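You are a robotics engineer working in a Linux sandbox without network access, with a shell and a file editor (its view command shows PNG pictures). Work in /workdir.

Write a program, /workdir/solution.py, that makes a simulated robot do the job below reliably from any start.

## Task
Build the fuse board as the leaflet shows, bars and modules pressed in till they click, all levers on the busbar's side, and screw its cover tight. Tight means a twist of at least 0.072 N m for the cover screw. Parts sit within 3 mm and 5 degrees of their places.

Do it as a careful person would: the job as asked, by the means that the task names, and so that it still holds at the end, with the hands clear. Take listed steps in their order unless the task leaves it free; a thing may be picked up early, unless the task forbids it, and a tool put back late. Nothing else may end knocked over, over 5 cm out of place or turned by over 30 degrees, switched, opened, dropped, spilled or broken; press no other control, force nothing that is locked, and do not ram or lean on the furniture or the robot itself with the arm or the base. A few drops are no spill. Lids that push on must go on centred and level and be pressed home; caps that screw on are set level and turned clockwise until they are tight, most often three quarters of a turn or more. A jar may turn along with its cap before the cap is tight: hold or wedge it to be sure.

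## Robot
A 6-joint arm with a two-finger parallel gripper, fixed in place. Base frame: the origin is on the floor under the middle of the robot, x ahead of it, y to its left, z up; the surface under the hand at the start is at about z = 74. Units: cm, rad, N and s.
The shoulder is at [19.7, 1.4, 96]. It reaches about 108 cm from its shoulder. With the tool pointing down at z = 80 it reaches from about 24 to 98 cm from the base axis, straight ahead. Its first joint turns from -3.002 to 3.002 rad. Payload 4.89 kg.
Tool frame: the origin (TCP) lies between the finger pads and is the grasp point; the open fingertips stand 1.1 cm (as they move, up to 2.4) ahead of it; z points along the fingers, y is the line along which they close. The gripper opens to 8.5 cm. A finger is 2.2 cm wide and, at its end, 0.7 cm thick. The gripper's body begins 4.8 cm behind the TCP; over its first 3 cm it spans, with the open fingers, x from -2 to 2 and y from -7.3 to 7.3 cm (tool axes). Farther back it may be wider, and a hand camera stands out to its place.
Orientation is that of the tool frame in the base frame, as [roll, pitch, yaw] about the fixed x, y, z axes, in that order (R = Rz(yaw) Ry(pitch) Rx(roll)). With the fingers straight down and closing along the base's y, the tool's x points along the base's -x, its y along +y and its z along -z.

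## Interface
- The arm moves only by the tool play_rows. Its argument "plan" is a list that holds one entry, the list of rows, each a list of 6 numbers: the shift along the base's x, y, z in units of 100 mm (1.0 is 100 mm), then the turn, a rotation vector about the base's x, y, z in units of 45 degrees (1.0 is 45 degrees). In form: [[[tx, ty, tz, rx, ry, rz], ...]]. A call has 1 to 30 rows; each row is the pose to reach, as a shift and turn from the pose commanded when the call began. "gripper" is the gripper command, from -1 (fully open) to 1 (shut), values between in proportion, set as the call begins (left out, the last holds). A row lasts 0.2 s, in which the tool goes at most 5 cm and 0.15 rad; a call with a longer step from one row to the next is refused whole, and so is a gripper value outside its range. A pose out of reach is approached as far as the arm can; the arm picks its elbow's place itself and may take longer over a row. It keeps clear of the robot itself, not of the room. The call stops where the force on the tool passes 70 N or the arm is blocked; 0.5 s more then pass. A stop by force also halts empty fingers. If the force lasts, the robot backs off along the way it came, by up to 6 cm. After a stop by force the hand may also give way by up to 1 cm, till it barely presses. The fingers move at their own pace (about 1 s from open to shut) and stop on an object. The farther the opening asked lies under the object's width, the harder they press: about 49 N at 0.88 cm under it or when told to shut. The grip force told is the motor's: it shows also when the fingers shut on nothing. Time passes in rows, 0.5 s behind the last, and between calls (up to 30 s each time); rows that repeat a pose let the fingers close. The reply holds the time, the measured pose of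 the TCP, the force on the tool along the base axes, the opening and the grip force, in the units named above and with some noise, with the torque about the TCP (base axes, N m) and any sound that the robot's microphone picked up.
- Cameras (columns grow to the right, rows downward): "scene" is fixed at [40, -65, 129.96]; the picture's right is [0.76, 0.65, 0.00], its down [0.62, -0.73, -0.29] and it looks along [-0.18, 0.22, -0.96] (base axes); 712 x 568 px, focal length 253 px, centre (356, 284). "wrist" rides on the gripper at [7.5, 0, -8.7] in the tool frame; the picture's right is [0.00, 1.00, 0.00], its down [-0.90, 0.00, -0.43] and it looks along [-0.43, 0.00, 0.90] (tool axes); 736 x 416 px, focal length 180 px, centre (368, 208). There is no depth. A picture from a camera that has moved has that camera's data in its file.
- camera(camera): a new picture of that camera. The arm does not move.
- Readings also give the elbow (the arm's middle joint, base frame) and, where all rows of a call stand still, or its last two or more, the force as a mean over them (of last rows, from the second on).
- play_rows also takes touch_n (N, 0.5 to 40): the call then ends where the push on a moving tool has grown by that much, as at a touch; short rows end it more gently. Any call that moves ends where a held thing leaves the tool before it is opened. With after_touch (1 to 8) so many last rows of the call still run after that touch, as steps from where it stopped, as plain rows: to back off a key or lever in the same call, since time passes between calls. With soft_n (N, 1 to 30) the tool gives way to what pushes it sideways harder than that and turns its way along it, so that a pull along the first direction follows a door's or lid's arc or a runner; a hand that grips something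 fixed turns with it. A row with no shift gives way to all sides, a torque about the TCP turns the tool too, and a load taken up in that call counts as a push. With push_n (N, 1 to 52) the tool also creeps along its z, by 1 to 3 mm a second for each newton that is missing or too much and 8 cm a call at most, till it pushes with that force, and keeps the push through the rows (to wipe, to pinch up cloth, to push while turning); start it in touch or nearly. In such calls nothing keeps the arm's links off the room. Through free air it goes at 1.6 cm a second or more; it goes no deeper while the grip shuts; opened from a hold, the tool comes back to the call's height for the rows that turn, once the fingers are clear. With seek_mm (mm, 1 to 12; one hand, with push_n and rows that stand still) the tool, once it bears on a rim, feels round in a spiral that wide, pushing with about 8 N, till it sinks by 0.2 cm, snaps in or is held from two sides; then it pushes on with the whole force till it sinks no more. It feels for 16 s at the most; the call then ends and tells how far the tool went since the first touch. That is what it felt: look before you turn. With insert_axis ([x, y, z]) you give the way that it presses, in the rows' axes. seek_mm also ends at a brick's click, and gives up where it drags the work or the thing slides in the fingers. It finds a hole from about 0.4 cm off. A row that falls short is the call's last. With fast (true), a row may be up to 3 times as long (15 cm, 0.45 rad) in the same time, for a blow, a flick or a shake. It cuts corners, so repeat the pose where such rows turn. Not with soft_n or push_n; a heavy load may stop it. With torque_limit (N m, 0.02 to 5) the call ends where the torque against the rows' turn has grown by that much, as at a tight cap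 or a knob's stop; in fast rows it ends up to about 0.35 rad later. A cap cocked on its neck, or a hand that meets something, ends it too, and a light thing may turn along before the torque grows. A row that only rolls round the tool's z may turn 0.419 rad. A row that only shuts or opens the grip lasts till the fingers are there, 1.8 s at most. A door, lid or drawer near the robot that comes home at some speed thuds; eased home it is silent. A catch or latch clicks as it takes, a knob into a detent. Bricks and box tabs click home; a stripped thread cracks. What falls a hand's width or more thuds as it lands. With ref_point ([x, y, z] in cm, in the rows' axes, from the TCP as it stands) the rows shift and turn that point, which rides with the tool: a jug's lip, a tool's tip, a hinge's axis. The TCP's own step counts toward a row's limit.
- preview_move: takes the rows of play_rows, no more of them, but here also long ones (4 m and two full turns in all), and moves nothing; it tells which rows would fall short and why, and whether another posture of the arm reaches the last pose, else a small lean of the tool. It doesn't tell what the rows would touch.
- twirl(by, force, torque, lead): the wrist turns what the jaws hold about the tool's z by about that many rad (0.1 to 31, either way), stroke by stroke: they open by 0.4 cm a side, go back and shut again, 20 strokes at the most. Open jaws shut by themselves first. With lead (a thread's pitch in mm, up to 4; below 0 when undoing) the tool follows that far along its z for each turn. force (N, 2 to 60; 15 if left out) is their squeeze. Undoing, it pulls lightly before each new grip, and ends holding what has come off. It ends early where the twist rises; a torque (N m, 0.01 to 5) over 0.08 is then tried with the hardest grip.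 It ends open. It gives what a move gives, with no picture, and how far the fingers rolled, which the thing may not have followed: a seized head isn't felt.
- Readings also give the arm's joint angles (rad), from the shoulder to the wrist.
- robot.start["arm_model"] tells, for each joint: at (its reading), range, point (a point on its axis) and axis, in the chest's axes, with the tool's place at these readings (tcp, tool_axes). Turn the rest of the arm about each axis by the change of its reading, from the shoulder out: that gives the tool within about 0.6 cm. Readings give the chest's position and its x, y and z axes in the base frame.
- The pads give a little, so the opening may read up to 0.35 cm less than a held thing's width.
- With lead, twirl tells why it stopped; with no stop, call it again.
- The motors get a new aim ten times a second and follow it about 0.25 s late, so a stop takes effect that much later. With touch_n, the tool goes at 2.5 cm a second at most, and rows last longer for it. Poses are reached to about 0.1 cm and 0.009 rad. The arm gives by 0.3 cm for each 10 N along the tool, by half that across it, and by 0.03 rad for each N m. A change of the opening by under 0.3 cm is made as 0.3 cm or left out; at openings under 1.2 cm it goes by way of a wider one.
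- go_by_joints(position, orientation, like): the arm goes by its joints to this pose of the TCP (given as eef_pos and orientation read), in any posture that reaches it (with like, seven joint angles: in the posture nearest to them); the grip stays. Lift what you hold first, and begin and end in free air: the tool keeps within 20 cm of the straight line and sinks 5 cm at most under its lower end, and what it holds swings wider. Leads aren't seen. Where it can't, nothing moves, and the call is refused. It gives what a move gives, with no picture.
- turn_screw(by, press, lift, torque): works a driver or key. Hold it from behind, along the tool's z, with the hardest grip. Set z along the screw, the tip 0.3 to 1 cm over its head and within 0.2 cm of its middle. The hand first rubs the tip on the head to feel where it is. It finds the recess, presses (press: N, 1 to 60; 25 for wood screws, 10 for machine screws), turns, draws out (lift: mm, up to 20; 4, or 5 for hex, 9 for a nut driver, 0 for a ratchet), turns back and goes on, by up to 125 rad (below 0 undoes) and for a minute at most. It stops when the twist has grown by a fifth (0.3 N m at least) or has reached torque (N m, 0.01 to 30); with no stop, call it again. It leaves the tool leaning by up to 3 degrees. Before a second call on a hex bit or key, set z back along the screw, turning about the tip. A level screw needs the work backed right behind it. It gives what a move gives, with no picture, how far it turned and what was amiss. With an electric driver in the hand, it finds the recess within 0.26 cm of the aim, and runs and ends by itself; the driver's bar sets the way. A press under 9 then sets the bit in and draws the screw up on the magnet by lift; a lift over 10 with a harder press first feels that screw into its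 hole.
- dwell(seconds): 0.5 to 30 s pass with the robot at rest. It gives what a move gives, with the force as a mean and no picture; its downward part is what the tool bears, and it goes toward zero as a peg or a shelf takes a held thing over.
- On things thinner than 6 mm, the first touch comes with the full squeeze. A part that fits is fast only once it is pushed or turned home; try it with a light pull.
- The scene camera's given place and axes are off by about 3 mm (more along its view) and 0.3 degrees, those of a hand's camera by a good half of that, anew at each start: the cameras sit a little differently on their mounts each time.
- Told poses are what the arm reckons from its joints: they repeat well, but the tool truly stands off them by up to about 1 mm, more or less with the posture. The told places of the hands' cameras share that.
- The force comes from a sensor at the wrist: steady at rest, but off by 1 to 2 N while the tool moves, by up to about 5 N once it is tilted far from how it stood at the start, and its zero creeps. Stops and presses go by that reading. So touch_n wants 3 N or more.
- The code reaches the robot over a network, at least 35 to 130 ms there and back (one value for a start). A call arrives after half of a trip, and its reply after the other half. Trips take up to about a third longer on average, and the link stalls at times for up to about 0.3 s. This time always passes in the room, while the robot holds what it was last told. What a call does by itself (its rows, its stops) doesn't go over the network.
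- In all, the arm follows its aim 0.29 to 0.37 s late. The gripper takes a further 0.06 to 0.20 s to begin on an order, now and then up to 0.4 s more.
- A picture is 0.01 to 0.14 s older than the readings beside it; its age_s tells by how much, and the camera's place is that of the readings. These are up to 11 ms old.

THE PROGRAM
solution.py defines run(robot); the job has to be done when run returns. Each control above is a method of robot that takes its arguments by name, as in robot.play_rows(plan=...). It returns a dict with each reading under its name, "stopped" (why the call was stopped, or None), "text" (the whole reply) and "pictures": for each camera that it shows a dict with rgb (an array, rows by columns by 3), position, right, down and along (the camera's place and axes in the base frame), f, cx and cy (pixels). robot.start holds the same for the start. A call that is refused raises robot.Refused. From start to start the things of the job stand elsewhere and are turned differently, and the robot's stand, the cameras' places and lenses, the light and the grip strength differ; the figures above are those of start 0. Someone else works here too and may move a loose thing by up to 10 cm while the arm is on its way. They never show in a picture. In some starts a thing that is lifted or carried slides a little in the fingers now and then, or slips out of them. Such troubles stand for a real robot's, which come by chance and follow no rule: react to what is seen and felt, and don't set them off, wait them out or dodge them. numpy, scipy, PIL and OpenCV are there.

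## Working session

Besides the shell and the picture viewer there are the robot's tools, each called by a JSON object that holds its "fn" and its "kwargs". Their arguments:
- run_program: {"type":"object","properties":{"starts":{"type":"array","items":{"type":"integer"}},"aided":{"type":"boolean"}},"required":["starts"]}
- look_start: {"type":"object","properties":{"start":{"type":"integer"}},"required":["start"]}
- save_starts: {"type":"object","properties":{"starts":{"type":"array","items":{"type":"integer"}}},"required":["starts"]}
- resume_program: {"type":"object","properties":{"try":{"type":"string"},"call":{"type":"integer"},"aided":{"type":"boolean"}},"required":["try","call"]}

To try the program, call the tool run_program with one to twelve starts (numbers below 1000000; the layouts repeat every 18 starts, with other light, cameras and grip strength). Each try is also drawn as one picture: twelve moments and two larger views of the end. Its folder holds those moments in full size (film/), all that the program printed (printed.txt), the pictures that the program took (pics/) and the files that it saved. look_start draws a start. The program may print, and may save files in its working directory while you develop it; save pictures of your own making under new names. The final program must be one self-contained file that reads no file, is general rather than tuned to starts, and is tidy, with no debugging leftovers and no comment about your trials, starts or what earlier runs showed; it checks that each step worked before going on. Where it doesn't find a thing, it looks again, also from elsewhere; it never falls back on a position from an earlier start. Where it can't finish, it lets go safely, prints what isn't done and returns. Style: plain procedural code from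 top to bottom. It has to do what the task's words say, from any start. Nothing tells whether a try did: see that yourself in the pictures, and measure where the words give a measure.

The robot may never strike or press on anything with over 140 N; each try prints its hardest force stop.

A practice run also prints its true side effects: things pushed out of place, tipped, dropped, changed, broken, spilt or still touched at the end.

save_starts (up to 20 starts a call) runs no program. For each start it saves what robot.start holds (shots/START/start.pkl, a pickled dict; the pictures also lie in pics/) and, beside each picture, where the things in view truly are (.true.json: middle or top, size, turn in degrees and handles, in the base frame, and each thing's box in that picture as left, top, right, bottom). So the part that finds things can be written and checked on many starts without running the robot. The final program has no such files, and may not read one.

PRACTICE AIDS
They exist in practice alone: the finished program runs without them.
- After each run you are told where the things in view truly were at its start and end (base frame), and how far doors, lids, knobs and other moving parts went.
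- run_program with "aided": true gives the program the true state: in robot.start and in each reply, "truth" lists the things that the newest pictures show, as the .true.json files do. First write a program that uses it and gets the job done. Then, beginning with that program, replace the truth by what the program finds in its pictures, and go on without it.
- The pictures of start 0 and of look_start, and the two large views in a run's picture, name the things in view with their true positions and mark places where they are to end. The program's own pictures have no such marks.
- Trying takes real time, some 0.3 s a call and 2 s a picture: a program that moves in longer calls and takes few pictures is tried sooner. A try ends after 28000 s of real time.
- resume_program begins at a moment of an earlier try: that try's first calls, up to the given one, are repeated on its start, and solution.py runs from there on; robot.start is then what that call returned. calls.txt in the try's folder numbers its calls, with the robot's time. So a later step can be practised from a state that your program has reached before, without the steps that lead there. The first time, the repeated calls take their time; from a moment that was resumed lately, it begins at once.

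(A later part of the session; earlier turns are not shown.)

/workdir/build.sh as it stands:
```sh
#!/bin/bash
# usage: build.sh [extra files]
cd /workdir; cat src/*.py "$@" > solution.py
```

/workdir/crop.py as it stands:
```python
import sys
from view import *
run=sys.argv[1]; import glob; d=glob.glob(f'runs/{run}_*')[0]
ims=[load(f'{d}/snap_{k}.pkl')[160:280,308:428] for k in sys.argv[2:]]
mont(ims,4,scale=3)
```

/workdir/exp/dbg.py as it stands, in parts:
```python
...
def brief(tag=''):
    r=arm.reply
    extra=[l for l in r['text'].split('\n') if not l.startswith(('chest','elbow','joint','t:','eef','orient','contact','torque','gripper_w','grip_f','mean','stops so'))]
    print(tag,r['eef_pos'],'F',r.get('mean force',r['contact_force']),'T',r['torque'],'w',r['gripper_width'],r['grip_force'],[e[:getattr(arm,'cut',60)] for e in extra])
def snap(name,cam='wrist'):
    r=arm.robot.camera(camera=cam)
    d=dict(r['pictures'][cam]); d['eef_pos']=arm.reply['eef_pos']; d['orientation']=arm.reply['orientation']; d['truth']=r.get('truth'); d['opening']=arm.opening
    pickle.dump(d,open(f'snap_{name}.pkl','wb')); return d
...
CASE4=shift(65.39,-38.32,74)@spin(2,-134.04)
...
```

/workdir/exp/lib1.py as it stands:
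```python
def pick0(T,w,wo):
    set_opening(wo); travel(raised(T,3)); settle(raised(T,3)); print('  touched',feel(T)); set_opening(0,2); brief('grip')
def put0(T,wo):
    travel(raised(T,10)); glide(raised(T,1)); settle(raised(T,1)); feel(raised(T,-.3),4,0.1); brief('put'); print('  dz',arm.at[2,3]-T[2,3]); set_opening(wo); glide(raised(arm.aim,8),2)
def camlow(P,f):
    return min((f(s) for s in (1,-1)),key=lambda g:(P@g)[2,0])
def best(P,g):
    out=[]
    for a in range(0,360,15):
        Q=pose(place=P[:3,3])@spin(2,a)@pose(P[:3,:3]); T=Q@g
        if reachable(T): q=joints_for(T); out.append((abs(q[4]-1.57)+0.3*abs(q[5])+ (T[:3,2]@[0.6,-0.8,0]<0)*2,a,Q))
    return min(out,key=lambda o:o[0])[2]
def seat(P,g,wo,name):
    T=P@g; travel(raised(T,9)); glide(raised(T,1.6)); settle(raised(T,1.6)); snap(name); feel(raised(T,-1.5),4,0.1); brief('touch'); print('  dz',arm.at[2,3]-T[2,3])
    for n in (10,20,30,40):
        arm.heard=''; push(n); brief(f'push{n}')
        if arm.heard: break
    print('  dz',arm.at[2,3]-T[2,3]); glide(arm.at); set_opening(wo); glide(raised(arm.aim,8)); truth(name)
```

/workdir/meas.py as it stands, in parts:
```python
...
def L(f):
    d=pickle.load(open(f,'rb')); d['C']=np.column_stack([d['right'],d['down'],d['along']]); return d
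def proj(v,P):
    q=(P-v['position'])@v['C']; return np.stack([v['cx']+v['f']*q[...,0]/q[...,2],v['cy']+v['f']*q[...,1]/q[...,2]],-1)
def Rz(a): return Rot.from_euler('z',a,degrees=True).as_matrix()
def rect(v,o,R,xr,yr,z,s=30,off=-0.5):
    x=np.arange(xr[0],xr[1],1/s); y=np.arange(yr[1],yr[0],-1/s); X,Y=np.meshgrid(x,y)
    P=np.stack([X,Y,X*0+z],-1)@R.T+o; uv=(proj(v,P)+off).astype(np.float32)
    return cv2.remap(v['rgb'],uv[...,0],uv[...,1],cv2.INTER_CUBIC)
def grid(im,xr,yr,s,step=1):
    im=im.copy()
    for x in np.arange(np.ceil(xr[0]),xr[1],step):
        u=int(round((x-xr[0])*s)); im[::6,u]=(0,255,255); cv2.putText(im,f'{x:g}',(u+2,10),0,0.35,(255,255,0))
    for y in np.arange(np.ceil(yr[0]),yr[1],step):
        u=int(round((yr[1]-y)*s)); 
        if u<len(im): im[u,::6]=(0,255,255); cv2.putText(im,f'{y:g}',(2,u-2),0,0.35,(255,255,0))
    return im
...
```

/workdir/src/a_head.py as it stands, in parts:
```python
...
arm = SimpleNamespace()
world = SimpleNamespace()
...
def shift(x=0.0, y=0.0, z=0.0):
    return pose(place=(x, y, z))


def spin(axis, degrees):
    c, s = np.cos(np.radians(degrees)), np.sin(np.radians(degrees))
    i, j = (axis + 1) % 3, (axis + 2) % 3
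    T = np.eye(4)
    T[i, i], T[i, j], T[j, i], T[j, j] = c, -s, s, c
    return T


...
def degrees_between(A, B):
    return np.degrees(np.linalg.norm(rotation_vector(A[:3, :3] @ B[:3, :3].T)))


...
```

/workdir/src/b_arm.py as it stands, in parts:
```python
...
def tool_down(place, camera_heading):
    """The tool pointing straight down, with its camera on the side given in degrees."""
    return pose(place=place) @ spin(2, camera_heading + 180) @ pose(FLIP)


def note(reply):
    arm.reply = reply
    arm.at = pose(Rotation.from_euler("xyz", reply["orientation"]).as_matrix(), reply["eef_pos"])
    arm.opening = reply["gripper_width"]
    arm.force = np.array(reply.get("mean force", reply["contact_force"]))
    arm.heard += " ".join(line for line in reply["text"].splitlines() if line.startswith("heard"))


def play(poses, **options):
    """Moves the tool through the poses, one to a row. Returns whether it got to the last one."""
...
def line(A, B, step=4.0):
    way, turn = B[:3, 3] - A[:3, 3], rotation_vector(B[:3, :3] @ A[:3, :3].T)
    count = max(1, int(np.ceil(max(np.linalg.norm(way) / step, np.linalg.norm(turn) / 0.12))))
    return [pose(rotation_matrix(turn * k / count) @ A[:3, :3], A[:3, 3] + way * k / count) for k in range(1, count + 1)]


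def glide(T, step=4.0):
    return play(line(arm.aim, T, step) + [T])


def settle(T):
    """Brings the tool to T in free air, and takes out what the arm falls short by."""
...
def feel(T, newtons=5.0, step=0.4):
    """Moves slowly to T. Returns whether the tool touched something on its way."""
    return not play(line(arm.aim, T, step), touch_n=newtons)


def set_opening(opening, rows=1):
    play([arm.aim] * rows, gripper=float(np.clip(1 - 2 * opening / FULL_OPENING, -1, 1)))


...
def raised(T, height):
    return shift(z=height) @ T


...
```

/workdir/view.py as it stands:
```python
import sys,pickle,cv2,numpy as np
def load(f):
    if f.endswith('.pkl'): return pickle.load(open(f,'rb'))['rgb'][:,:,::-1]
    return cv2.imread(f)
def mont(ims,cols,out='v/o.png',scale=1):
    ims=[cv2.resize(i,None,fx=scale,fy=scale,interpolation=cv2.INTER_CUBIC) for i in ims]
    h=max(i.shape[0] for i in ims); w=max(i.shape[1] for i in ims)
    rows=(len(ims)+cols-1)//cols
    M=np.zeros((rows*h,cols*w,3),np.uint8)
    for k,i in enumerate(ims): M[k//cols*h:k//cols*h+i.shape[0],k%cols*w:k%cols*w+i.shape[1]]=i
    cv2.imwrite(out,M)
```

View /workdir/v/o.png

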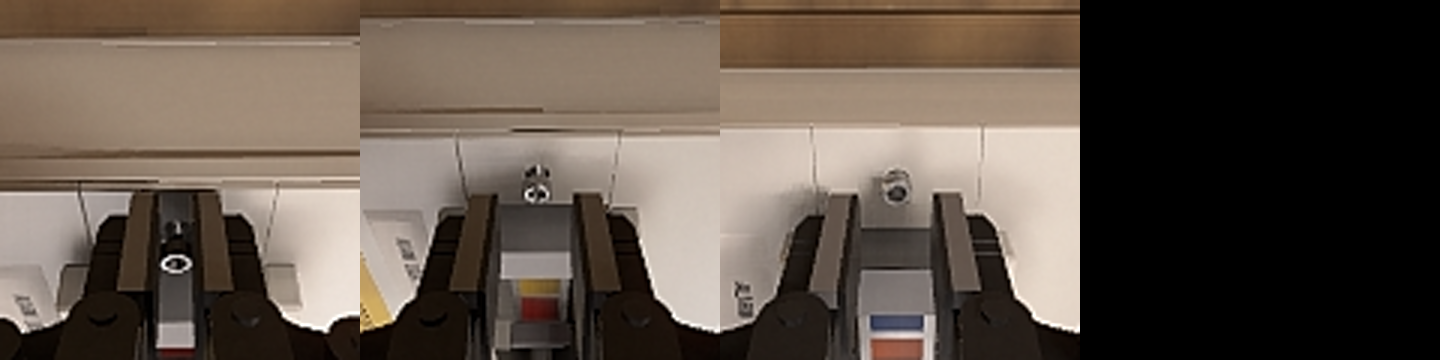

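```bash
cd /workdir; cat > /tmp/a.py <<'E'
import sys; sys.path.insert(0,'/workdir')
from meas import *
H=np.array([73.523,-29.909,0])
for k,uv in (('free',(367.0,224)),('free2',(366.7,222.3))):
    v=L(f'runs/013_start4/snap_{k}.pkl')
    for z in (81.7,82,82.3,82.6,82.9): print(k,z,proj(v,H+[0,0,z]).round(1),uv)
E
python3 /tmp/a.py; tail -2 runs/013_start4/calls.txt
cat > exp/e10.py <<'E'
def run(robot):
    arm.robot=robot; arm.heard=''; arm.base=np.array([6,0,96.]); world.bench=74.0; world.headroom=13; arm.cut=400
    note(robot.dwell(seconds=0.5)); arm.aim=arm.at
    H=CASE4@shift(-11.7,0,7.7)
    T=tool_down(H[:3,3]+(0,0,2.46+1.6),46); settle(T)
    feel(raised(T,-1.25),3,0.1); brief('down'); settle(raised(T,-1.25)); set_opening(0,2); brief('grip'); snap('g0')
    for k in range(3):
        note(robot.twirl(by=0.8,force=15,torque=0.1,lead=0.7)); brief('twirl'); print(arm.reply['orientation'],arm.reply['t']); arm.aim=arm.at; snap(f'g{k+1}')
E
./build.sh exp/dbg.py exp/lib1.py exp/e10.py
```

```text
free 81.7 [368.2 217.3] (367.0, 224)
free 82 [368.2 219.8] (367.0, 224)
free 82.3 [368.2 222.4] (367.0, 224)
free 82.6 [368.2 225.1] (367.0, 224)
free 82.9 [368.2 227.8] (367.0, 224)
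free2 81.7 [367.9 219.3] (366.7, 222.3)
free2 82 [368. 221.] (366.7, 222.3)
free2 82.3 [368.  222.8] (366.7, 222.3)
free2 82.6 [368.  224.6] (366.7, 222.3)
free2 82.9 [368.  226.5] (366.7, 222.3)
93 159.6 s play_rows
94 159.7 s camera
```

{"fn": "resume_program", "kwargs": {"try": "runs/013_start4", "call": 93}}

```text
start 4: the program ran to its end; ended at 207 s after 16 calls; force stops 0; side effects: none; picture: runs/014_start4/film.png
truly, at the start (base frame, cm): fuse board case middle [65.3, -38.3, 77.7], turned -134.0 degrees; cable entry middle [45.1, -35.2, 75.7], turned -117.0 degrees; cable entry middle [52.2, -23.3, 75.7], turned 178.0 degrees; fuse board cover middle [91.8, -19.6, 75.3], turned -138.0 degrees; earth bar middle [19.9, -64.3, 74.6], turned 5.0 degrees; neutral bar middle [55.7, -77.4, 74.6], turned -55.0 degrees; busbar middle [33.8, -48.7, 74.6], turned -159.0 degrees; main switch middle [52.5, -53.6, 77.9], turned 52.0 degrees; earth leakage switch middle [58.4, -67.5, 75.8], turned -57.0 degrees; orange lever breaker middle [29.8, -67.5, 77.9], turned -132.0 degrees; orange lever breaker middle [48.0, -58.6, 77.9], turned -134.0 degrees; blue lever breaker middle [41.2, -58.2, 77.9], turned -132.0 degrees; blue lever breaker middle [36.8, -76.9, 77.9], turned -101.0 degrees; green lever breaker middle [45.3, -67.8, 77.9], turned -140.0 degrees; green lever breaker middle [34.3, -63.4, 77.9], turned -131.0 degrees; blanking module middle [58.2, -17.7, 74.9], turned -130.0 degrees
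truly, at the end (base frame, cm): fuse board case middle [65.4, -38.3, 77.7], turned -134.0 degrees; cable entry middle [45.1, -35.2, 75.7], turned -117.0 degrees; cable entry middle [52.2, -23.3, 75.7], turned 178.0 degrees; fuse board cover middle [65.3, -38.4, 81.9], turned -134.0 degrees; earth bar middle [19.9, -64.3, 74.6], turned 5.0 degrees; neutral bar middle [55.7, -77.4, 74.6], turned -55.0 degrees; busbar middle [33.8, -48.7, 74.6], turned -159.0 degrees; main switch middle [52.5, -53.6, 77.9], turned 52.0 degrees; earth leakage switch middle [58.4, -67.5, 75.8], turned -57.0 degrees; orange lever breaker middle [29.8, -67.5, 77.9], turned -132.0 degrees; orange lever breaker middle [48.0, -58.6, 77.9], turned -134.0 degrees; blue lever breaker middle [41.2, -58.2, 77.9], turned -132.0 degrees; blue lever breaker middle [36.8, -76.9, 77.9], turned -101.0 degrees; green lever breaker middle [45.3, -67.8, 77.9], turned -140.0 degrees; green lever breaker middle [34.3, -63.4, 77.9], turned -131.0 degrees; blanking module middle [71.6, -31.8, 80.0], turned 46.0 degrees
down [73.49, -29.89, 84.48] F [0.4, -1.1, 0.2] T [0.13, 0.07, 0.01] w 1.77 0.0 []
grip [73.51, -29.89, 84.46] F [-0.49, 0.65, -0.15] T [0.05, 0.1, 0.01] w 0.88 44.9 []
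twirl [73.56, -29.82, 84.43] F [1.42, 1.67, 0.58] T [0.11, 0.12, 0.02] w 1.43 0.0 ['fingers rolled: 0.803', 'strokes: 1']
[-3.138, -0.005, 0.002] 179.4
twirl [73.53, -29.91, 84.48] F [-0.01, 0.05, 0.64] T [-0.04, 0.0, 0.01] w 1.43 0.1 ['fingers rolled: 0.803', 'strokes: 1']
[-3.136, -0.005, 0.166] 193.0
twirl [73.5, -29.92, 84.49] F [-0.35, 0.81, 0.59] T [-0.12, -0.06, 0.02] w 1.43 0.2 ['fingers rolled: 0.803', 'strokes: 1']
[-3.135, -0.009, 0.326] 206.6
```

```bash
cd /workdir; python3 crop.py 014 g0 g1 g2 g3
```

```text
(no output)
```

View /workdir/v/o.png

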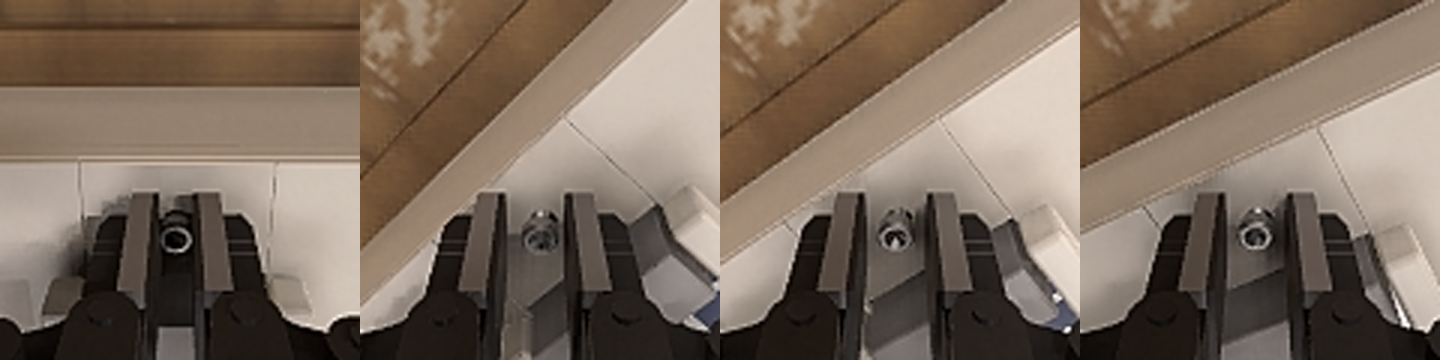

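```bash
cd /workdir; cat > exp/e10.py <<'E'
def run(robot):
    arm.robot=robot; arm.heard=''; arm.base=np.array([6,0,96.]); world.bench=74.0; world.headroom=13; arm.cut=100
    note(robot.dwell(seconds=0.5)); arm.aim=arm.at
    H=CASE4@shift(-11.7,0,7.7)
    T=tool_down(H[:3,3]+(0,0,2.46+1.6),46); settle(T); set_opening(1.5)
    feel(raised(T,-2),3,0.05); brief('down'); print('dz',arm.at[2,3]-T[2,3]+1.6); T[2,3]=arm.at[2,3]+0.08; settle(T)
    A,B=T@spin(2,-35),T@spin(2,35)
    glide(A)
    for k in range(45):
        set_opening(0); t0=arm.reply['torque'][2]
        done=not play(line(A,B),torque_limit=0.05)
        print(k,t0,arm.reply['torque'][2],arm.reply['contact_force'],arm.reply['eef_pos'],arm.opening,arm.reply['stopped'],arm.heard,round(arm.reply['t']))
        if k%10==0: snap(f'g{k//10}')
        if done:
            note(robot.dwell(seconds=1)); brief('held'); print(degrees_between(arm.at,A)); snap('g5'); break
        play([B]+line(B,A),gripper=1-2*1.5/8.52)
E
./build.sh exp/dbg.py exp/lib1.py exp/e10.py
```

```text
(no output)
```

{"fn": "resume_program", "kwargs": {"try": "runs/013_start4", "call": 93}}

```text
start 4: the program ran to its end; ended at 187 s after 16 calls; force stops 0; side effects: fb screw1 is still touched; picture: runs/015_start4/film.png
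truly, at the start (base frame, cm): fuse board case middle [65.3, -38.3, 77.7], turned -134.0 degrees; cable entry middle [45.1, -35.2, 75.7], turned -117.0 degrees; cable entry middle [52.2, -23.3, 75.7], turned 178.0 degrees; fuse board cover middle [91.8, -19.6, 75.3], turned -138.0 degrees; earth bar middle [19.9, -64.3, 74.6], turned 5.0 degrees; neutral bar middle [55.7, -77.4, 74.6], turned -55.0 degrees; busbar middle [33.8, -48.7, 74.6], turned -159.0 degrees; main switch middle [52.5, -53.6, 77.9], turned 52.0 degrees; earth leakage switch middle [58.4, -67.5, 75.8], turned -57.0 degrees; orange lever breaker middle [29.8, -67.5, 77.9], turned -132.0 degrees; orange lever breaker middle [48.0, -58.6, 77.9], turned -134.0 degrees; blue lever breaker middle [41.2, -58.2, 77.9], turned -132.0 degrees; blue lever breaker middle [36.8, -76.9, 77.9], turned -101.0 degrees; green lever breaker middle [45.3, -67.8, 77.9], turned -140.0 degrees; green lever breaker middle [34.3, -63.4, 77.9], turned -131.0 degrees; blanking module middle [58.2, -17.7, 74.9], turned -130.0 degrees
truly, at the end (base frame, cm): fuse board case middle [65.4, -38.3, 77.7], turned -134.0 degrees; cable entry middle [45.1, -35.2, 75.7], turned -117.0 degrees; cable entry middle [52.2, -23.3, 75.7], turned 178.0 degrees; fuse board cover middle [65.3, -38.4, 81.9], turned -134.0 degrees; earth bar middle [19.9, -64.3, 74.6], turned 5.0 degrees; neutral bar middle [55.7, -77.4, 74.6], turned -55.0 degrees; busbar middle [33.8, -48.7, 74.6], turned -159.0 degrees; main switch middle [52.5, -53.6, 77.9], turned 52.0 degrees; earth leakage switch middle [58.4, -67.5, 75.8], turned -57.0 degrees; orange lever breaker middle [29.8, -67.5, 77.9], turned -132.0 degrees; orange lever breaker middle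 [48.0, -58.6, 77.9], turned -134.0 degrees; blue lever breaker middle [41.2, -58.2, 77.9], turned -132.0 degrees; blue lever breaker middle [36.8, -76.9, 77.9], turned -101.0 degrees; green lever breaker middle [45.3, -67.8, 77.9], turned -140.0 degrees; green lever breaker middle [34.3, -63.4, 77.9], turned -131.0 degrees; blanking module middle [71.6, -31.8, 80.0], turned 46.0 degrees
down [73.49, -29.88, 84.17] F [0.6, -0.2, 0.9] T [0.0, 0.09, 0.01] w 1.43 0.0 ['stopped in row 7: the force on the tool changed by as much as was asked; the commanded pose now lies']
dz 0.009999999999996678
0 -0.02 0.01 [0.2, -0.8, 0.3] [73.45, -29.96, 84.3] 0.88 stopped in row 8: the torque grew by the amount asked; the commanded pose is now the measured one  185
held [73.45, -29.96, 84.3] F [0.45, -1.13, 0.19] T [0.16, 0.09, 0.01] w 0.88 44.5 []
41.92484658632041
```

```bash
cd /workdir; python3 - <<'E'
s=open('exp/e10.py').read()
s=s.replace("done=not play(line(A,B),torque_limit=0.05)","play(line(A,B)+[B]*3); done=False; print(arm.reply['text']) if k==0 else 0")
s=s.replace("arm.reply['contact_force'],arm.reply['eef_pos']","arm.force,arm.reply['eef_pos']")
open('exp/e10.py','w').write(s)
E
./build.sh exp/dbg.py exp/lib1.py exp/e10.py
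```

```text
(no output)
```

{"fn": "resume_program", "kwargs": {"try": "runs/013_start4", "call": 93}}

```text
start 4: the program crashed; ended at 466 s after 117 calls; force stops 0; side effects: fb screw1 is still touched; picture: runs/016_start4/film.png
truly, at the start (base frame, cm): fuse board case middle [65.3, -38.3, 77.7], turned -134.0 degrees; cable entry middle [45.1, -35.2, 75.7], turned -117.0 degrees; cable entry middle [52.2, -23.3, 75.7], turned 178.0 degrees; fuse board cover middle [91.8, -19.6, 75.3], turned -138.0 degrees; earth bar middle [19.9, -64.3, 74.6], turned 5.0 degrees; neutral bar middle [55.7, -77.4, 74.6], turned -55.0 degrees; busbar middle [33.8, -48.7, 74.6], turned -159.0 degrees; main switch middle [52.5, -53.6, 77.9], turned 52.0 degrees; earth leakage switch middle [58.4, -67.5, 75.8], turned -57.0 degrees; orange lever breaker middle [29.8, -67.5, 77.9], turned -132.0 degrees; orange lever breaker middle [48.0, -58.6, 77.9], turned -134.0 degrees; blue lever breaker middle [41.2, -58.2, 77.9], turned -132.0 degrees; blue lever breaker middle [36.8, -76.9, 77.9], turned -101.0 degrees; green lever breaker middle [45.3, -67.8, 77.9], turned -140.0 degrees; green lever breaker middle [34.3, -63.4, 77.9], turned -131.0 degrees; blanking module middle [58.2, -17.7, 74.9], turned -130.0 degrees
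truly, at the end (base frame, cm): fuse board case middle [65.4, -38.3, 77.7], turned -134.0 degrees; cable entry middle [45.1, -35.2, 75.7], turned -117.0 degrees; cable entry middle [52.2, -23.3, 75.7], turned 178.0 degrees; fuse board cover middle [65.3, -38.4, 81.9], turned -134.0 degrees; earth bar middle [19.9, -64.3, 74.6], turned 5.0 degrees; neutral bar middle [55.7, -77.4, 74.6], turned -55.0 degrees; busbar middle [33.8, -48.7, 74.6], turned -159.0 degrees; main switch middle [52.5, -53.6, 77.9], turned 52.0 degrees; earth leakage switch middle [58.4, -67.5, 75.8], turned -57.0 degrees; orange lever breaker middle [29.8, -67.5, 77.9], turned -132.0 degrees; orange lever breaker middle [48.0, -58.6, 77.9], turned -134.0 degrees; blue lever breaker middle [41.2, -58.2, 77.9], turned -132.0 degrees; blue lever breaker middle [36.8, -76.9, 77.9], turned -101.0 degrees; green lever breaker middle [45.3, -67.8, 77.9], turned -140.0 degrees; green lever breaker middle [34.3, -63.4, 77.9], turned -131.0 degrees; blanking module middle [71.6, -31.8, 80.0], turned 46.0 degrees
.88 None  271
11 -0.01 0.0 [-2.88  2.01  0.78] [73.42, -29.93, 84.25] 0.88 None  279
12 0.0 -0.02 [-3.73  2.36  0.66] [73.42, -29.96, 84.3] 0.92 None  288
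13 -0.01 0.02 [-2.97  2.48  1.03] [73.44, -29.94, 84.31] 0.88 None  296
14 -0.02 0.01 [-2.68  2.26  0.76] [73.41, -29.95, 84.3] 0.88 None  305
15 0.02 0.01 [-2.3   1.58  1.34] [73.45, -29.96, 84.29] 0.88 None  313
16 -0.01 0.0 [-3.15  2.31  0.67] [73.45, -29.95, 84.27] 0.88 None  322
17 0.01 0.01 [-2.2   2.33  0.92] [73.45, -29.97, 84.27] 0.88 None  330
18 0.0 0.0 [-1.92  1.31  1.17] [73.42, -29.95, 84.3] 0.88 None  338
19 0.0 0.01 [-2.83  2.04  0.44] [73.44, -29.93, 84.27] 0.88 None  347
20 0.0 0.02 [-2.03  1.64  1.11] [73.44, -29.94, 84.28] 0.88 None  356
21 0.01 0.01 [-1.44  1.59  0.68] [73.44, -29.94, 84.27] 0.88 None  364
22 -0.02 0.0 [-2.18  2.8   1.27] [73.46, -29.98, 84.29] 0.88 None  373
23 0.01 0.0 [-2.89  2.82  0.67] [73.46, -29.96, 84.27] 0.88 None  381
24 -0.01 0.0 [-1.74  2.33  1.11] [73.45, -29.95, 84.27] 0.88 None  390
25 0.0 -0.02 [-1.93  2.31  1.36] [73.43, -29.95, 84.27] 0.88 None  399
26 0.0 -0.02 [-1.73  2.14  1.46] [73.46, -29.95, 84.29] 0.88 None  407
27 0.0 0.03 [-2.23  2.3   0.26] [73.45, -29.95, 84.28] 0.88 None  416
28 -0.03 0.01 [-2.25  2.2   0.66] [73.45, -29.94, 84.25] 0.88 None  424
29 0.01 0.01 [-2.54  1.9   1.11] [73.45, -29.96, 84.25] 0.88 None  433
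30 0.0 0.1 [-2.21  2.1   0.53] [73.45, -29.96, 84.27] 0.88 None  442
31 -0.01 0.01 [-1.15  1.92  1.15] [73.46, -29.92, 84.26] 0.88 None  451
32 -0.03 0.01 [ 1.35 -0.25  0.24] [73.49, -29.91, 84.25] 0.88 None  459
33 0.01 0.01 [0.5 0.6 1.6] [73.54, -29.92, 84.53] 0.0 stopped in row 4: the held thing left the tool; the commanded pose is now the measured one  466
Traceback (most recent call last):
  File "solution.py", line 337, in run
    play([B]+line(B,A),gripper=1-2*1.5/8.52)
    ~~~~^^^^^^^^^^^^^^^^^^^^^^^^^^^^^^^^^^^^
  File "solution.py", line 210, in play
    note(arm.robot.play_rows(plan=[rows], **options))
         ~~~~~~~~~~~~~~~~~~~^^^^^^^^^^^^^^^^^^^^^^^^
Refused: row 1 steps farther than a row can; nothing moved
```

```bash
cd /workdir; head -20 runs/016_start4/printed.txt | cut -c1-200; python3 crop.py 016 g0 g1 g2 g4
```

```text
down [73.49, -29.88, 84.17] F [0.6, -0.2, 0.9] T [0.0, 0.09, 0.01] w 1.43 0.0 ['stopped in row 7: the force on the tool changed by as much as was asked; the commanded pose now lies']
dz 0.009999999999996678
t: 185.3
eef_pos: [73.46, -29.93, 84.22]
orientation: [-3.136, 0.007, 0.188]
contact_force: [-2.5, 1.9, 0.6]
mean force: [-2.48, 1.91, 0.68]
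torque: [-0.04, 0.1, 0.04]
gripper_width: 0.88
grip_force: 44.8
joint angles: [-0.6, 0.735, 0.0, 1.342, 2.068, 1.573, 2.354]
elbow: [29.91, -15.51, 127.52]
joints allow a turn about the tool's z of: [0.698, -5.411]
chest position: [-0.0, 0.01, 96.0]
chest axes: [[1.0, 0.0, 0.0], [0.0, 1.0, 0.0], [0.0, 0.0, 1.0]]
0 -0.01 0.04 [-2.48  1.91  0.68] [73.46, -29.93, 84.22] 0.88 None  185
1 0.0 0.01 [-2.48  1.36  0.73] [73.45, -29.94, 84.3] 0.88 None  194
2 -0.02 0.01 [-2.77  1.63  1.  ] [73.46, -29.94, 84.29] 0.88 None  202
3 0.01 0.02 [-2.37  2.52  1.39] [73.47, -29.94, 84.29] 0.88 None  211
4 0.0 0.0 [-2.82  2.08  0.94] [73.46, -29.94, 84.28] 0.88 None  219Traceback (most recent call last):
  File "/workdir/crop.py", line 4, in <module>
    ims=[load(f'{d}/snap_{k}.pkl')[160:280,308:428] for k in sys.argv[2:]]
         ~~~~^^^^^^^^^^^^^^^^^^^^^
  File "/workdir/view.py", line 3, in load
    if f.endswith('.pkl'): return pickle.load(open(f,'rb'))['rgb'][:,:,::-1]
                                              ~~~~^^^^^^^^
FileNotFoundError: [Errno 2] No such file or directory: 'runs/016_start4/snap_g4.pkl'
```

View /workdir/v/o.png

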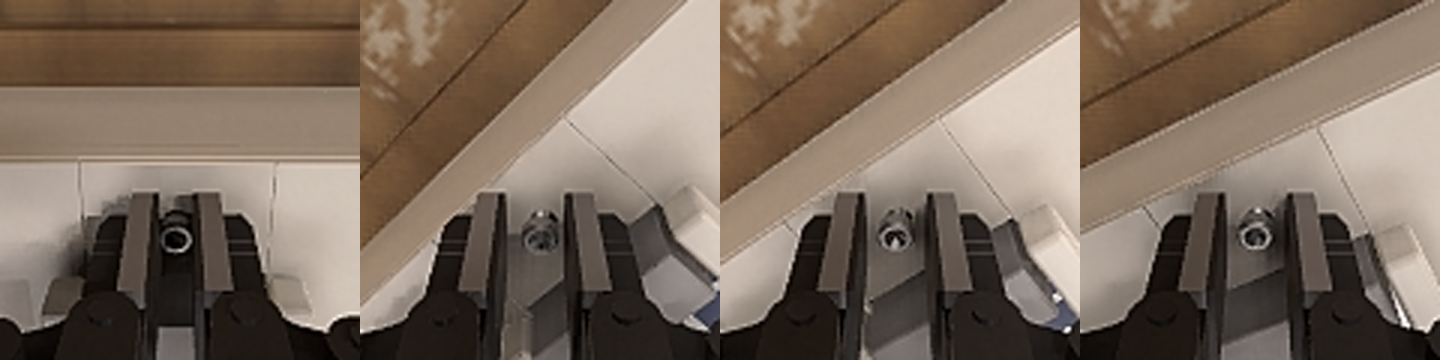

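```bash
cd /workdir; tail -14 runs/016_start4/calls.txt; grep -n camera runs/016_start4/calls.txt | tail -4; python3 crop.py 016 g0 g1 g2 g3
```

```text
196 433.2 s play_rows
197 437.0 s play_rows
198 438.6 s play_rows
199 442.2 s play_rows
200 442.3 s camera
201 445.7 s play_rows
202 447.1 s play_rows
203 450.6 s play_rows
204 454.0 s play_rows
205 455.4 s play_rows
206 459.0 s play_rows
207 462.4 s play_rows
208 463.9 s play_rows
209 465.7 s play_rows
107:107 185.4 s camera
138:138 270.7 s camera
169:169 355.8 s camera
200:200 442.3 s camera
```

View /workdir/v/o.png

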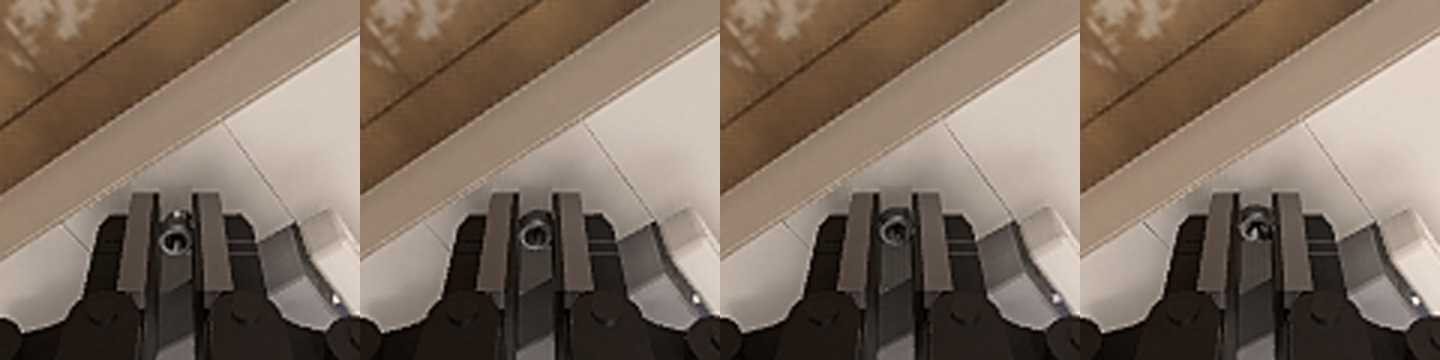

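```bash
cd /workdir; cat > exp/e11.py <<'E'
def run(robot):
    arm.robot=robot; arm.heard=''; arm.base=np.array([6,0,96.]); world.bench=74.0; world.headroom=13; arm.cut=100
    note(robot.dwell(seconds=0.5)); arm.aim=arm.at
    A=arm.at
    for s in range(3):
        for k in range(1,15):
            play([A@spin(2,5*k)]*3); r=arm.reply
            print(s,5*k,r['torque'],arm.force,r['eef_pos'][2],arm.opening,r['stopped'],arm.heard)
        snap(f'g{s}')
        set_opening(1.5); glide(A); set_opening(0)
E
./build.sh exp/dbg.py exp/lib1.py exp/e11.py
```

```text
(no output)
```

{"fn": "resume_program", "kwargs": {"try": "runs/016_start4", "call": 198}}

```text
start 4: the program ran to its end; ended at 516 s after 55 calls; force stops 0; side effects: fb screw1 is still touched; picture: runs/017_start4/film.png
truly, at the start (base frame, cm): fuse board case middle [65.3, -38.3, 77.7], turned -134.0 degrees; cable entry middle [45.1, -35.2, 75.7], turned -117.0 degrees; cable entry middle [52.2, -23.3, 75.7], turned 178.0 degrees; fuse board cover middle [91.8, -19.6, 75.3], turned -138.0 degrees; earth bar middle [19.9, -64.3, 74.6], turned 5.0 degrees; neutral bar middle [55.7, -77.4, 74.6], turned -55.0 degrees; busbar middle [33.8, -48.7, 74.6], turned -159.0 degrees; main switch middle [52.5, -53.6, 77.9], turned 52.0 degrees; earth leakage switch middle [58.4, -67.5, 75.8], turned -57.0 degrees; orange lever breaker middle [29.8, -67.5, 77.9], turned -132.0 degrees; orange lever breaker middle [48.0, -58.6, 77.9], turned -134.0 degrees; blue lever breaker middle [41.2, -58.2, 77.9], turned -132.0 degrees; blue lever breaker middle [36.8, -76.9, 77.9], turned -101.0 degrees; green lever breaker middle [45.3, -67.8, 77.9], turned -140.0 degrees; green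 lever breaker middle [34.3, -63.4, 77.9], turned -131.0 degrees; blanking module middle [58.2, -17.7, 74.9], turned -130.0 degrees
truly, at the end (base frame, cm): fuse board case middle [65.4, -38.3, 77.7], turned -134.0 degrees; cable entry middle [45.1, -35.2, 75.7], turned -117.0 degrees; cable entry middle [52.2, -23.3, 75.7], turned 178.0 degrees; fuse board cover middle [65.3, -38.4, 81.9], turned -134.0 degrees; earth bar middle [19.9, -64.3, 74.6], turned 5.0 degrees; neutral bar middle [55.7, -77.4, 74.6], turned -55.0 degrees; busbar middle [33.8, -48.7, 74.6], turned -159.0 degrees; main switch middle [52.5, -53.6, 77.9], turned 52.0 degrees; earth leakage switch middle [58.4, -67.5, 75.8], turned -57.0 degrees; orange lever breaker middle [29.8, -67.5, 77.9], turned -132.0 degrees; orange lever breaker middle [48.0, -58.6, 77.9], turned -134.0 degrees; blue lever breaker middle [41.2, -58.2, 77.9], turned -132.0 degrees; blue lever breaker middle [36.8, -76.9, 77.9], turned -101.0 degrees; green lever breaker middle [45.3, -67.8, 77.9], turned -140.0 degrees; green lever breaker middle [34.3, -63.4, 77.9], turned -131.0 degrees; blanking module middle [71.6, -31.8, 80.0], turned 46.0 degrees
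 0.0] [0.5  0.67 0.5 ] 84.26 0.88 None 
0 15 [-0.09, 0.19, -0.01] [1.01 0.35 0.75] 84.26 0.88 None 
0 20 [-0.08, 0.08, 0.0] [0.47 0.34 0.75] 84.26 0.88 None 
0 25 [-0.05, 0.23, -0.02] [1.22 0.47 0.08] 84.26 0.88 None 
0 30 [-0.11, 0.16, 0.0] [1.39 0.3  0.82] 84.25 0.88 None 
0 35 [-0.18, 0.08, 0.0] [0.55 0.91 1.  ] 84.25 0.88 None 
0 40 [-0.07, 0.18, 0.0] [0.9  0.3  0.92] 84.25 0.88 None 
0 45 [-0.06, 0.27, -0.01] [1.5  0.5  0.75] 84.25 0.88 None 
0 50 [0.0, 0.16, -0.01] [0.9  0.41 1.2 ] 84.25 0.88 None 
0 55 [-0.06, 0.33, 0.0] [-1.31  2.32  1.55] 84.25 0.88 None 
0 60 [0.01, 0.27, 0.0] [-1.54  2.09  1.25] 84.25 0.88 None 
0 65 [-0.01, 0.19, 0.06] [-1.44  1.8   0.63] 84.25 0.88 None 
0 70 [0.05, 0.2, 0.06] [-1.76  1.77  1.29] 84.27 0.88 None 
1 5 [-0.05, 0.12, 0.0] [0.54 0.32 0.92] 84.29 0.88 None 
1 10 [-0.03, 0.02, 0.01] [ 0.3  -0.21  0.5 ] 84.29 0.88 None 
1 15 [-0.05, 0.04, 0.05] [0.52 0.73 0.9 ] 84.29 0.88 None 
1 20 [-0.14, 0.23, 0.08] [1.39 0.55 0.91] 84.28 0.88 None 
1 25 [0.02, 0.08, 0.07] [ 0.97 -0.2   0.66] 84.28 0.88 None 
1 30 [-0.01, 0.13, 0.06] [0.82 0.3  0.69] 84.27 0.88 None 
1 35 [-0.12, 0.02, 0.07] [0.17 0.65 1.07] 84.27 0.88 None 
1 40 [0.0, 0.06, 0.04] [0.62 0.46 0.38] 84.27 0.88 None 
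1 45 [-0.03, 0.18, 0.07] [0.81 0.15 1.13] 84.27 0.85 None 
1 50 [-0.02, 0.16, 0.05] [ 1.03 -0.01  0.57] 84.27 0.88 None 
1 55 [-0.2, 0.21, 0.04] [0.95 0.81 0.93] 84.27 0.88 None 
1 60 [-0.09, 0.3, 0.06] [1.65 0.4  0.6 ] 84.25 0.88 None 
1 65 [-0.05, 0.19, 0.01] [0.8  0.15 0.54] 84.24 0.88 None 
1 70 [-0.09, 0.08, 0.0] [1.03 0.38 0.53] 84.23 0.88 None 
2 5 [0.04, 0.14, 0.01] [0.34 1.29 5.69] 84.52 0.0 None 
2 10 [-0.09, 0.08, 0.02] [-0.12  0.74  5.48] 84.52 0.0 None 
2 15 [-0.02, 0.17, 0.0] [0.31 0.77 5.53] 84.52 0.0 None 
2 20 [-0.11, 0.13, 0.02] [-0.21  0.94  4.85] 84.52 0.0 None 
2 25 [-0.14, 0.13, 0.01] [0.19 1.21 5.87] 84.52 0.0 None 
2 30 [-0.05, 0.1, 0.02] [-0.09  0.89  5.73] 84.52 0.0 None 
2 35 [-0.02, 0.11, 0.0] [-0.23  0.51  5.64] 84.52 0.0 None 
2 40 [-0.04, 0.1, -0.01] [ 1.27 -0.28  5.12] 84.52 0.0 None 
2 45 [-0.04, 0.14, 0.02] [-0.2   0.82  5.73] 84.52 0.0 None 
2 50 [-0.15, 0.08, 0.0] [-0.4   1.07  4.97] 84.52 0.0 None 
2 55 [-0.07, 0.14, 0.01] [ 1.06 -0.04  5.56] 84.52 0.0 None 
2 60 [-0.04, 0.08, 0.01] [-0.1   0.6   5.14] 84.52 0.0 None 
2 65 [-0.09, 0.06, 0.01] [-0.32  0.54  4.95] 84.52 0.0 None 
2 70 [-0.09, 0.1, 0.0] [0.29 0.47 5.17] 84.53 0.0 stopped in row 3: the held thing left the tool; the commanded pose is now the measured one
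```

```bash
cd /workdir; cat runs/017_start4/printed.txt | cut -c1-200
```

```text
0 5 [-0.04, 0.11, -0.01] [0.18 0.23 0.68] 84.26 0.88 None 
0 10 [-0.1, 0.14, 0.0] [0.5  0.67 0.5 ] 84.26 0.88 None 
0 15 [-0.09, 0.19, -0.01] [1.01 0.35 0.75] 84.26 0.88 None 
0 20 [-0.08, 0.08, 0.0] [0.47 0.34 0.75] 84.26 0.88 None 
0 25 [-0.05, 0.23, -0.02] [1.22 0.47 0.08] 84.26 0.88 None 
0 30 [-0.11, 0.16, 0.0] [1.39 0.3  0.82] 84.25 0.88 None 
0 35 [-0.18, 0.08, 0.0] [0.55 0.91 1.  ] 84.25 0.88 None 
0 40 [-0.07, 0.18, 0.0] [0.9  0.3  0.92] 84.25 0.88 None 
0 45 [-0.06, 0.27, -0.01] [1.5  0.5  0.75] 84.25 0.88 None 
0 50 [0.0, 0.16, -0.01] [0.9  0.41 1.2 ] 84.25 0.88 None 
0 55 [-0.06, 0.33, 0.0] [-1.31  2.32  1.55] 84.25 0.88 None 
0 60 [0.01, 0.27, 0.0] [-1.54  2.09  1.25] 84.25 0.88 None 
0 65 [-0.01, 0.19, 0.06] [-1.44  1.8   0.63] 84.25 0.88 None 
0 70 [0.05, 0.2, 0.06] [-1.76  1.77  1.29] 84.27 0.88 None 
1 5 [-0.05, 0.12, 0.0] [0.54 0.32 0.92] 84.29 0.88 None 
1 10 [-0.03, 0.02, 0.01] [ 0.3  -0.21  0.5 ] 84.29 0.88 None 
1 15 [-0.05, 0.04, 0.05] [0.52 0.73 0.9 ] 84.29 0.88 None 
1 20 [-0.14, 0.23, 0.08] [1.39 0.55 0.91] 84.28 0.88 None 
1 25 [0.02, 0.08, 0.07] [ 0.97 -0.2   0.66] 84.28 0.88 None 
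1 30 [-0.01, 0.13, 0.06] [0.82 0.3  0.69] 84.27 0.88 None 
1 35 [-0.12, 0.02, 0.07] [0.17 0.65 1.07] 84.27 0.88 None 
1 40 [0.0, 0.06, 0.04] [0.62 0.46 0.38] 84.27 0.88 None 
1 45 [-0.03, 0.18, 0.07] [0.81 0.15 1.13] 84.27 0.85 None 
1 50 [-0.02, 0.16, 0.05] [ 1.03 -0.01  0.57] 84.27 0.88 None 
1 55 [-0.2, 0.21, 0.04] [0.95 0.81 0.93] 84.27 0.88 None 
1 60 [-0.09, 0.3, 0.06] [1.65 0.4  0.6 ] 84.25 0.88 None 
1 65 [-0.05, 0.19, 0.01] [0.8  0.15 0.54] 84.24 0.88 None 
1 70 [-0.09, 0.08, 0.0] [1.03 0.38 0.53] 84.23 0.88 None 
2 5 [0.04, 0.14, 0.01] [0.34 1.29 5.69] 84.52 0.0 None 
2 10 [-0.09, 0.08, 0.02] [-0.12  0.74  5.48] 84.52 0.0 None 
2 15 [-0.02, 0.17, 0.0] [0.31 0.77 5.53] 84.52 0.0 None 
2 20 [-0.11, 0.13, 0.02] [-0.21  0.94  4.85] 84.52 0.0 None 
2 25 [-0.14, 0.13, 0.01] [0.19 1.21 5.87] 84.52 0.0 None 
2 30 [-0.05, 0.1, 0.02] [-0.09  0.89  5.73] 84.52 0.0 None 
2 35 [-0.02, 0.11, 0.0] [-0.23  0.51  5.64] 84.52 0.0 None 
2 40 [-0.04, 0.1, -0.01] [ 1.27 -0.28  5.12] 84.52 0.0 None 
2 45 [-0.04, 0.14, 0.02] [-0.2   0.82  5.73] 84.52 0.0 None 
2 50 [-0.15, 0.08, 0.0] [-0.4   1.07  4.97] 84.52 0.0 None 
2 55 [-0.07, 0.14, 0.01] [ 1.06 -0.04  5.56] 84.52 0.0 None 
2 60 [-0.04, 0.08, 0.01] [-0.1   0.6   5.14] 84.52 0.0 None 
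2 65 [-0.09, 0.06, 0.01] [-0.32  0.54  4.95] 84.52 0.0 None 
2 70 [-0.09, 0.1, 0.0] [0.29 0.47 5.17] 84.53 0.0 stopped in row 3: the held thing left the tool; the commanded pose is now the measured one 
```

```bash
cd /workdir
cat > /tmp/a.py <<'E'
import sys; sys.path.insert(0,'/workdir')
from view import *
from meas import *
ims=[]
for k in (60,140,230):
    v=L(f'runs/005_start4/snap_driver{k}.pkl'); print(v['position'])
    r=rect(v,np.array([80,-8,74]),Rz(45),(-12,12),(-4,4),1.2,55)
    ims.append(grid(r,(-12,12),(-4,4),55)[:,:,::-1])
mont(ims,1)
E
python3 /tmp/a.py
```

```text
[78.56 -7.12 88.7 ]
[77.34 -7.36 88.69]
[77.34 -8.7  88.71]
```

View /workdir/v/o.png

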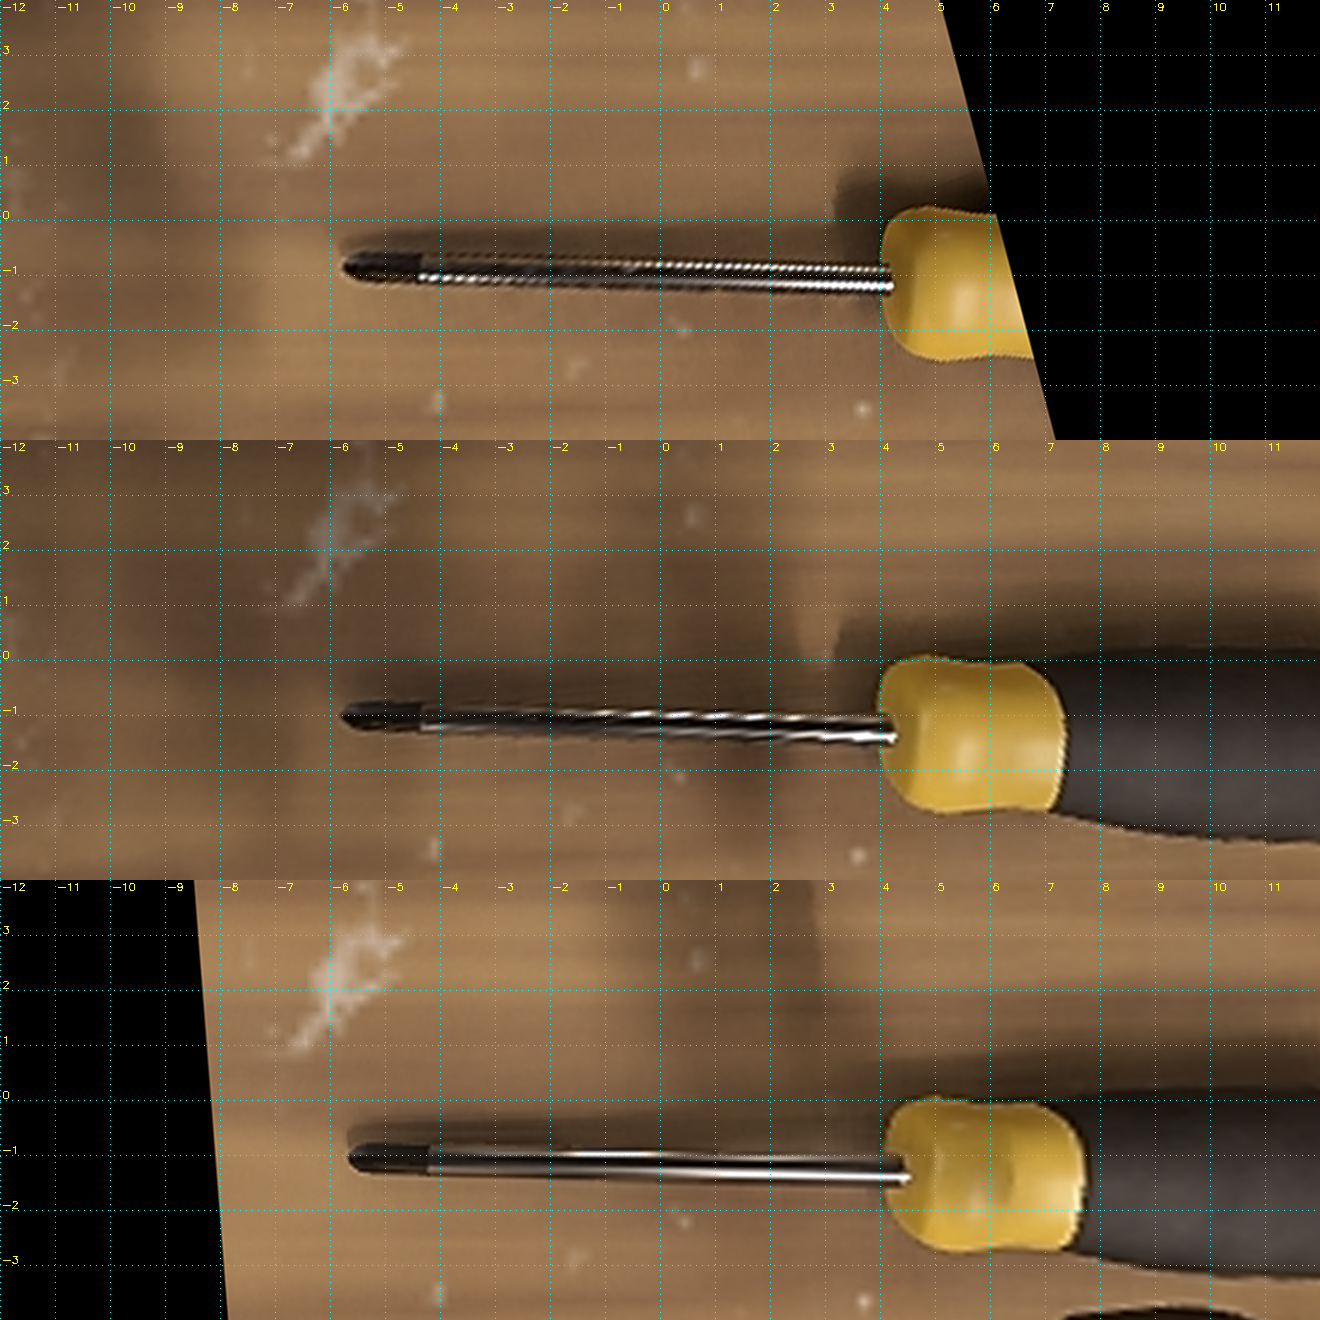

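```bash
cd /workdir; cat > /tmp/a.py <<'E'
import sys; sys.path.insert(0,'/workdir')
from view import *
from meas import *
ims=[]
for k in range(18):
    d=pickle.load(open(f'shots/{k}/start.pkl','rb')); v=dict(d['pictures']['scene']); v['C']=np.column_stack([v['right'],v['down'],v['along']]); v['position']=np.array(v['position'])
    r=rect(v,np.array([6,0,74]),Rz(45),(-62,68),(-105,-25),0.5,4)
    r=r[:,:,::-1].copy(); cv2.putText(r,str(k),(5,20),0,0.7,(0,255,255),2); ims.append(r)
mont(ims,3)
E
python3 /tmp/a.py
```

```text
(no output)
```

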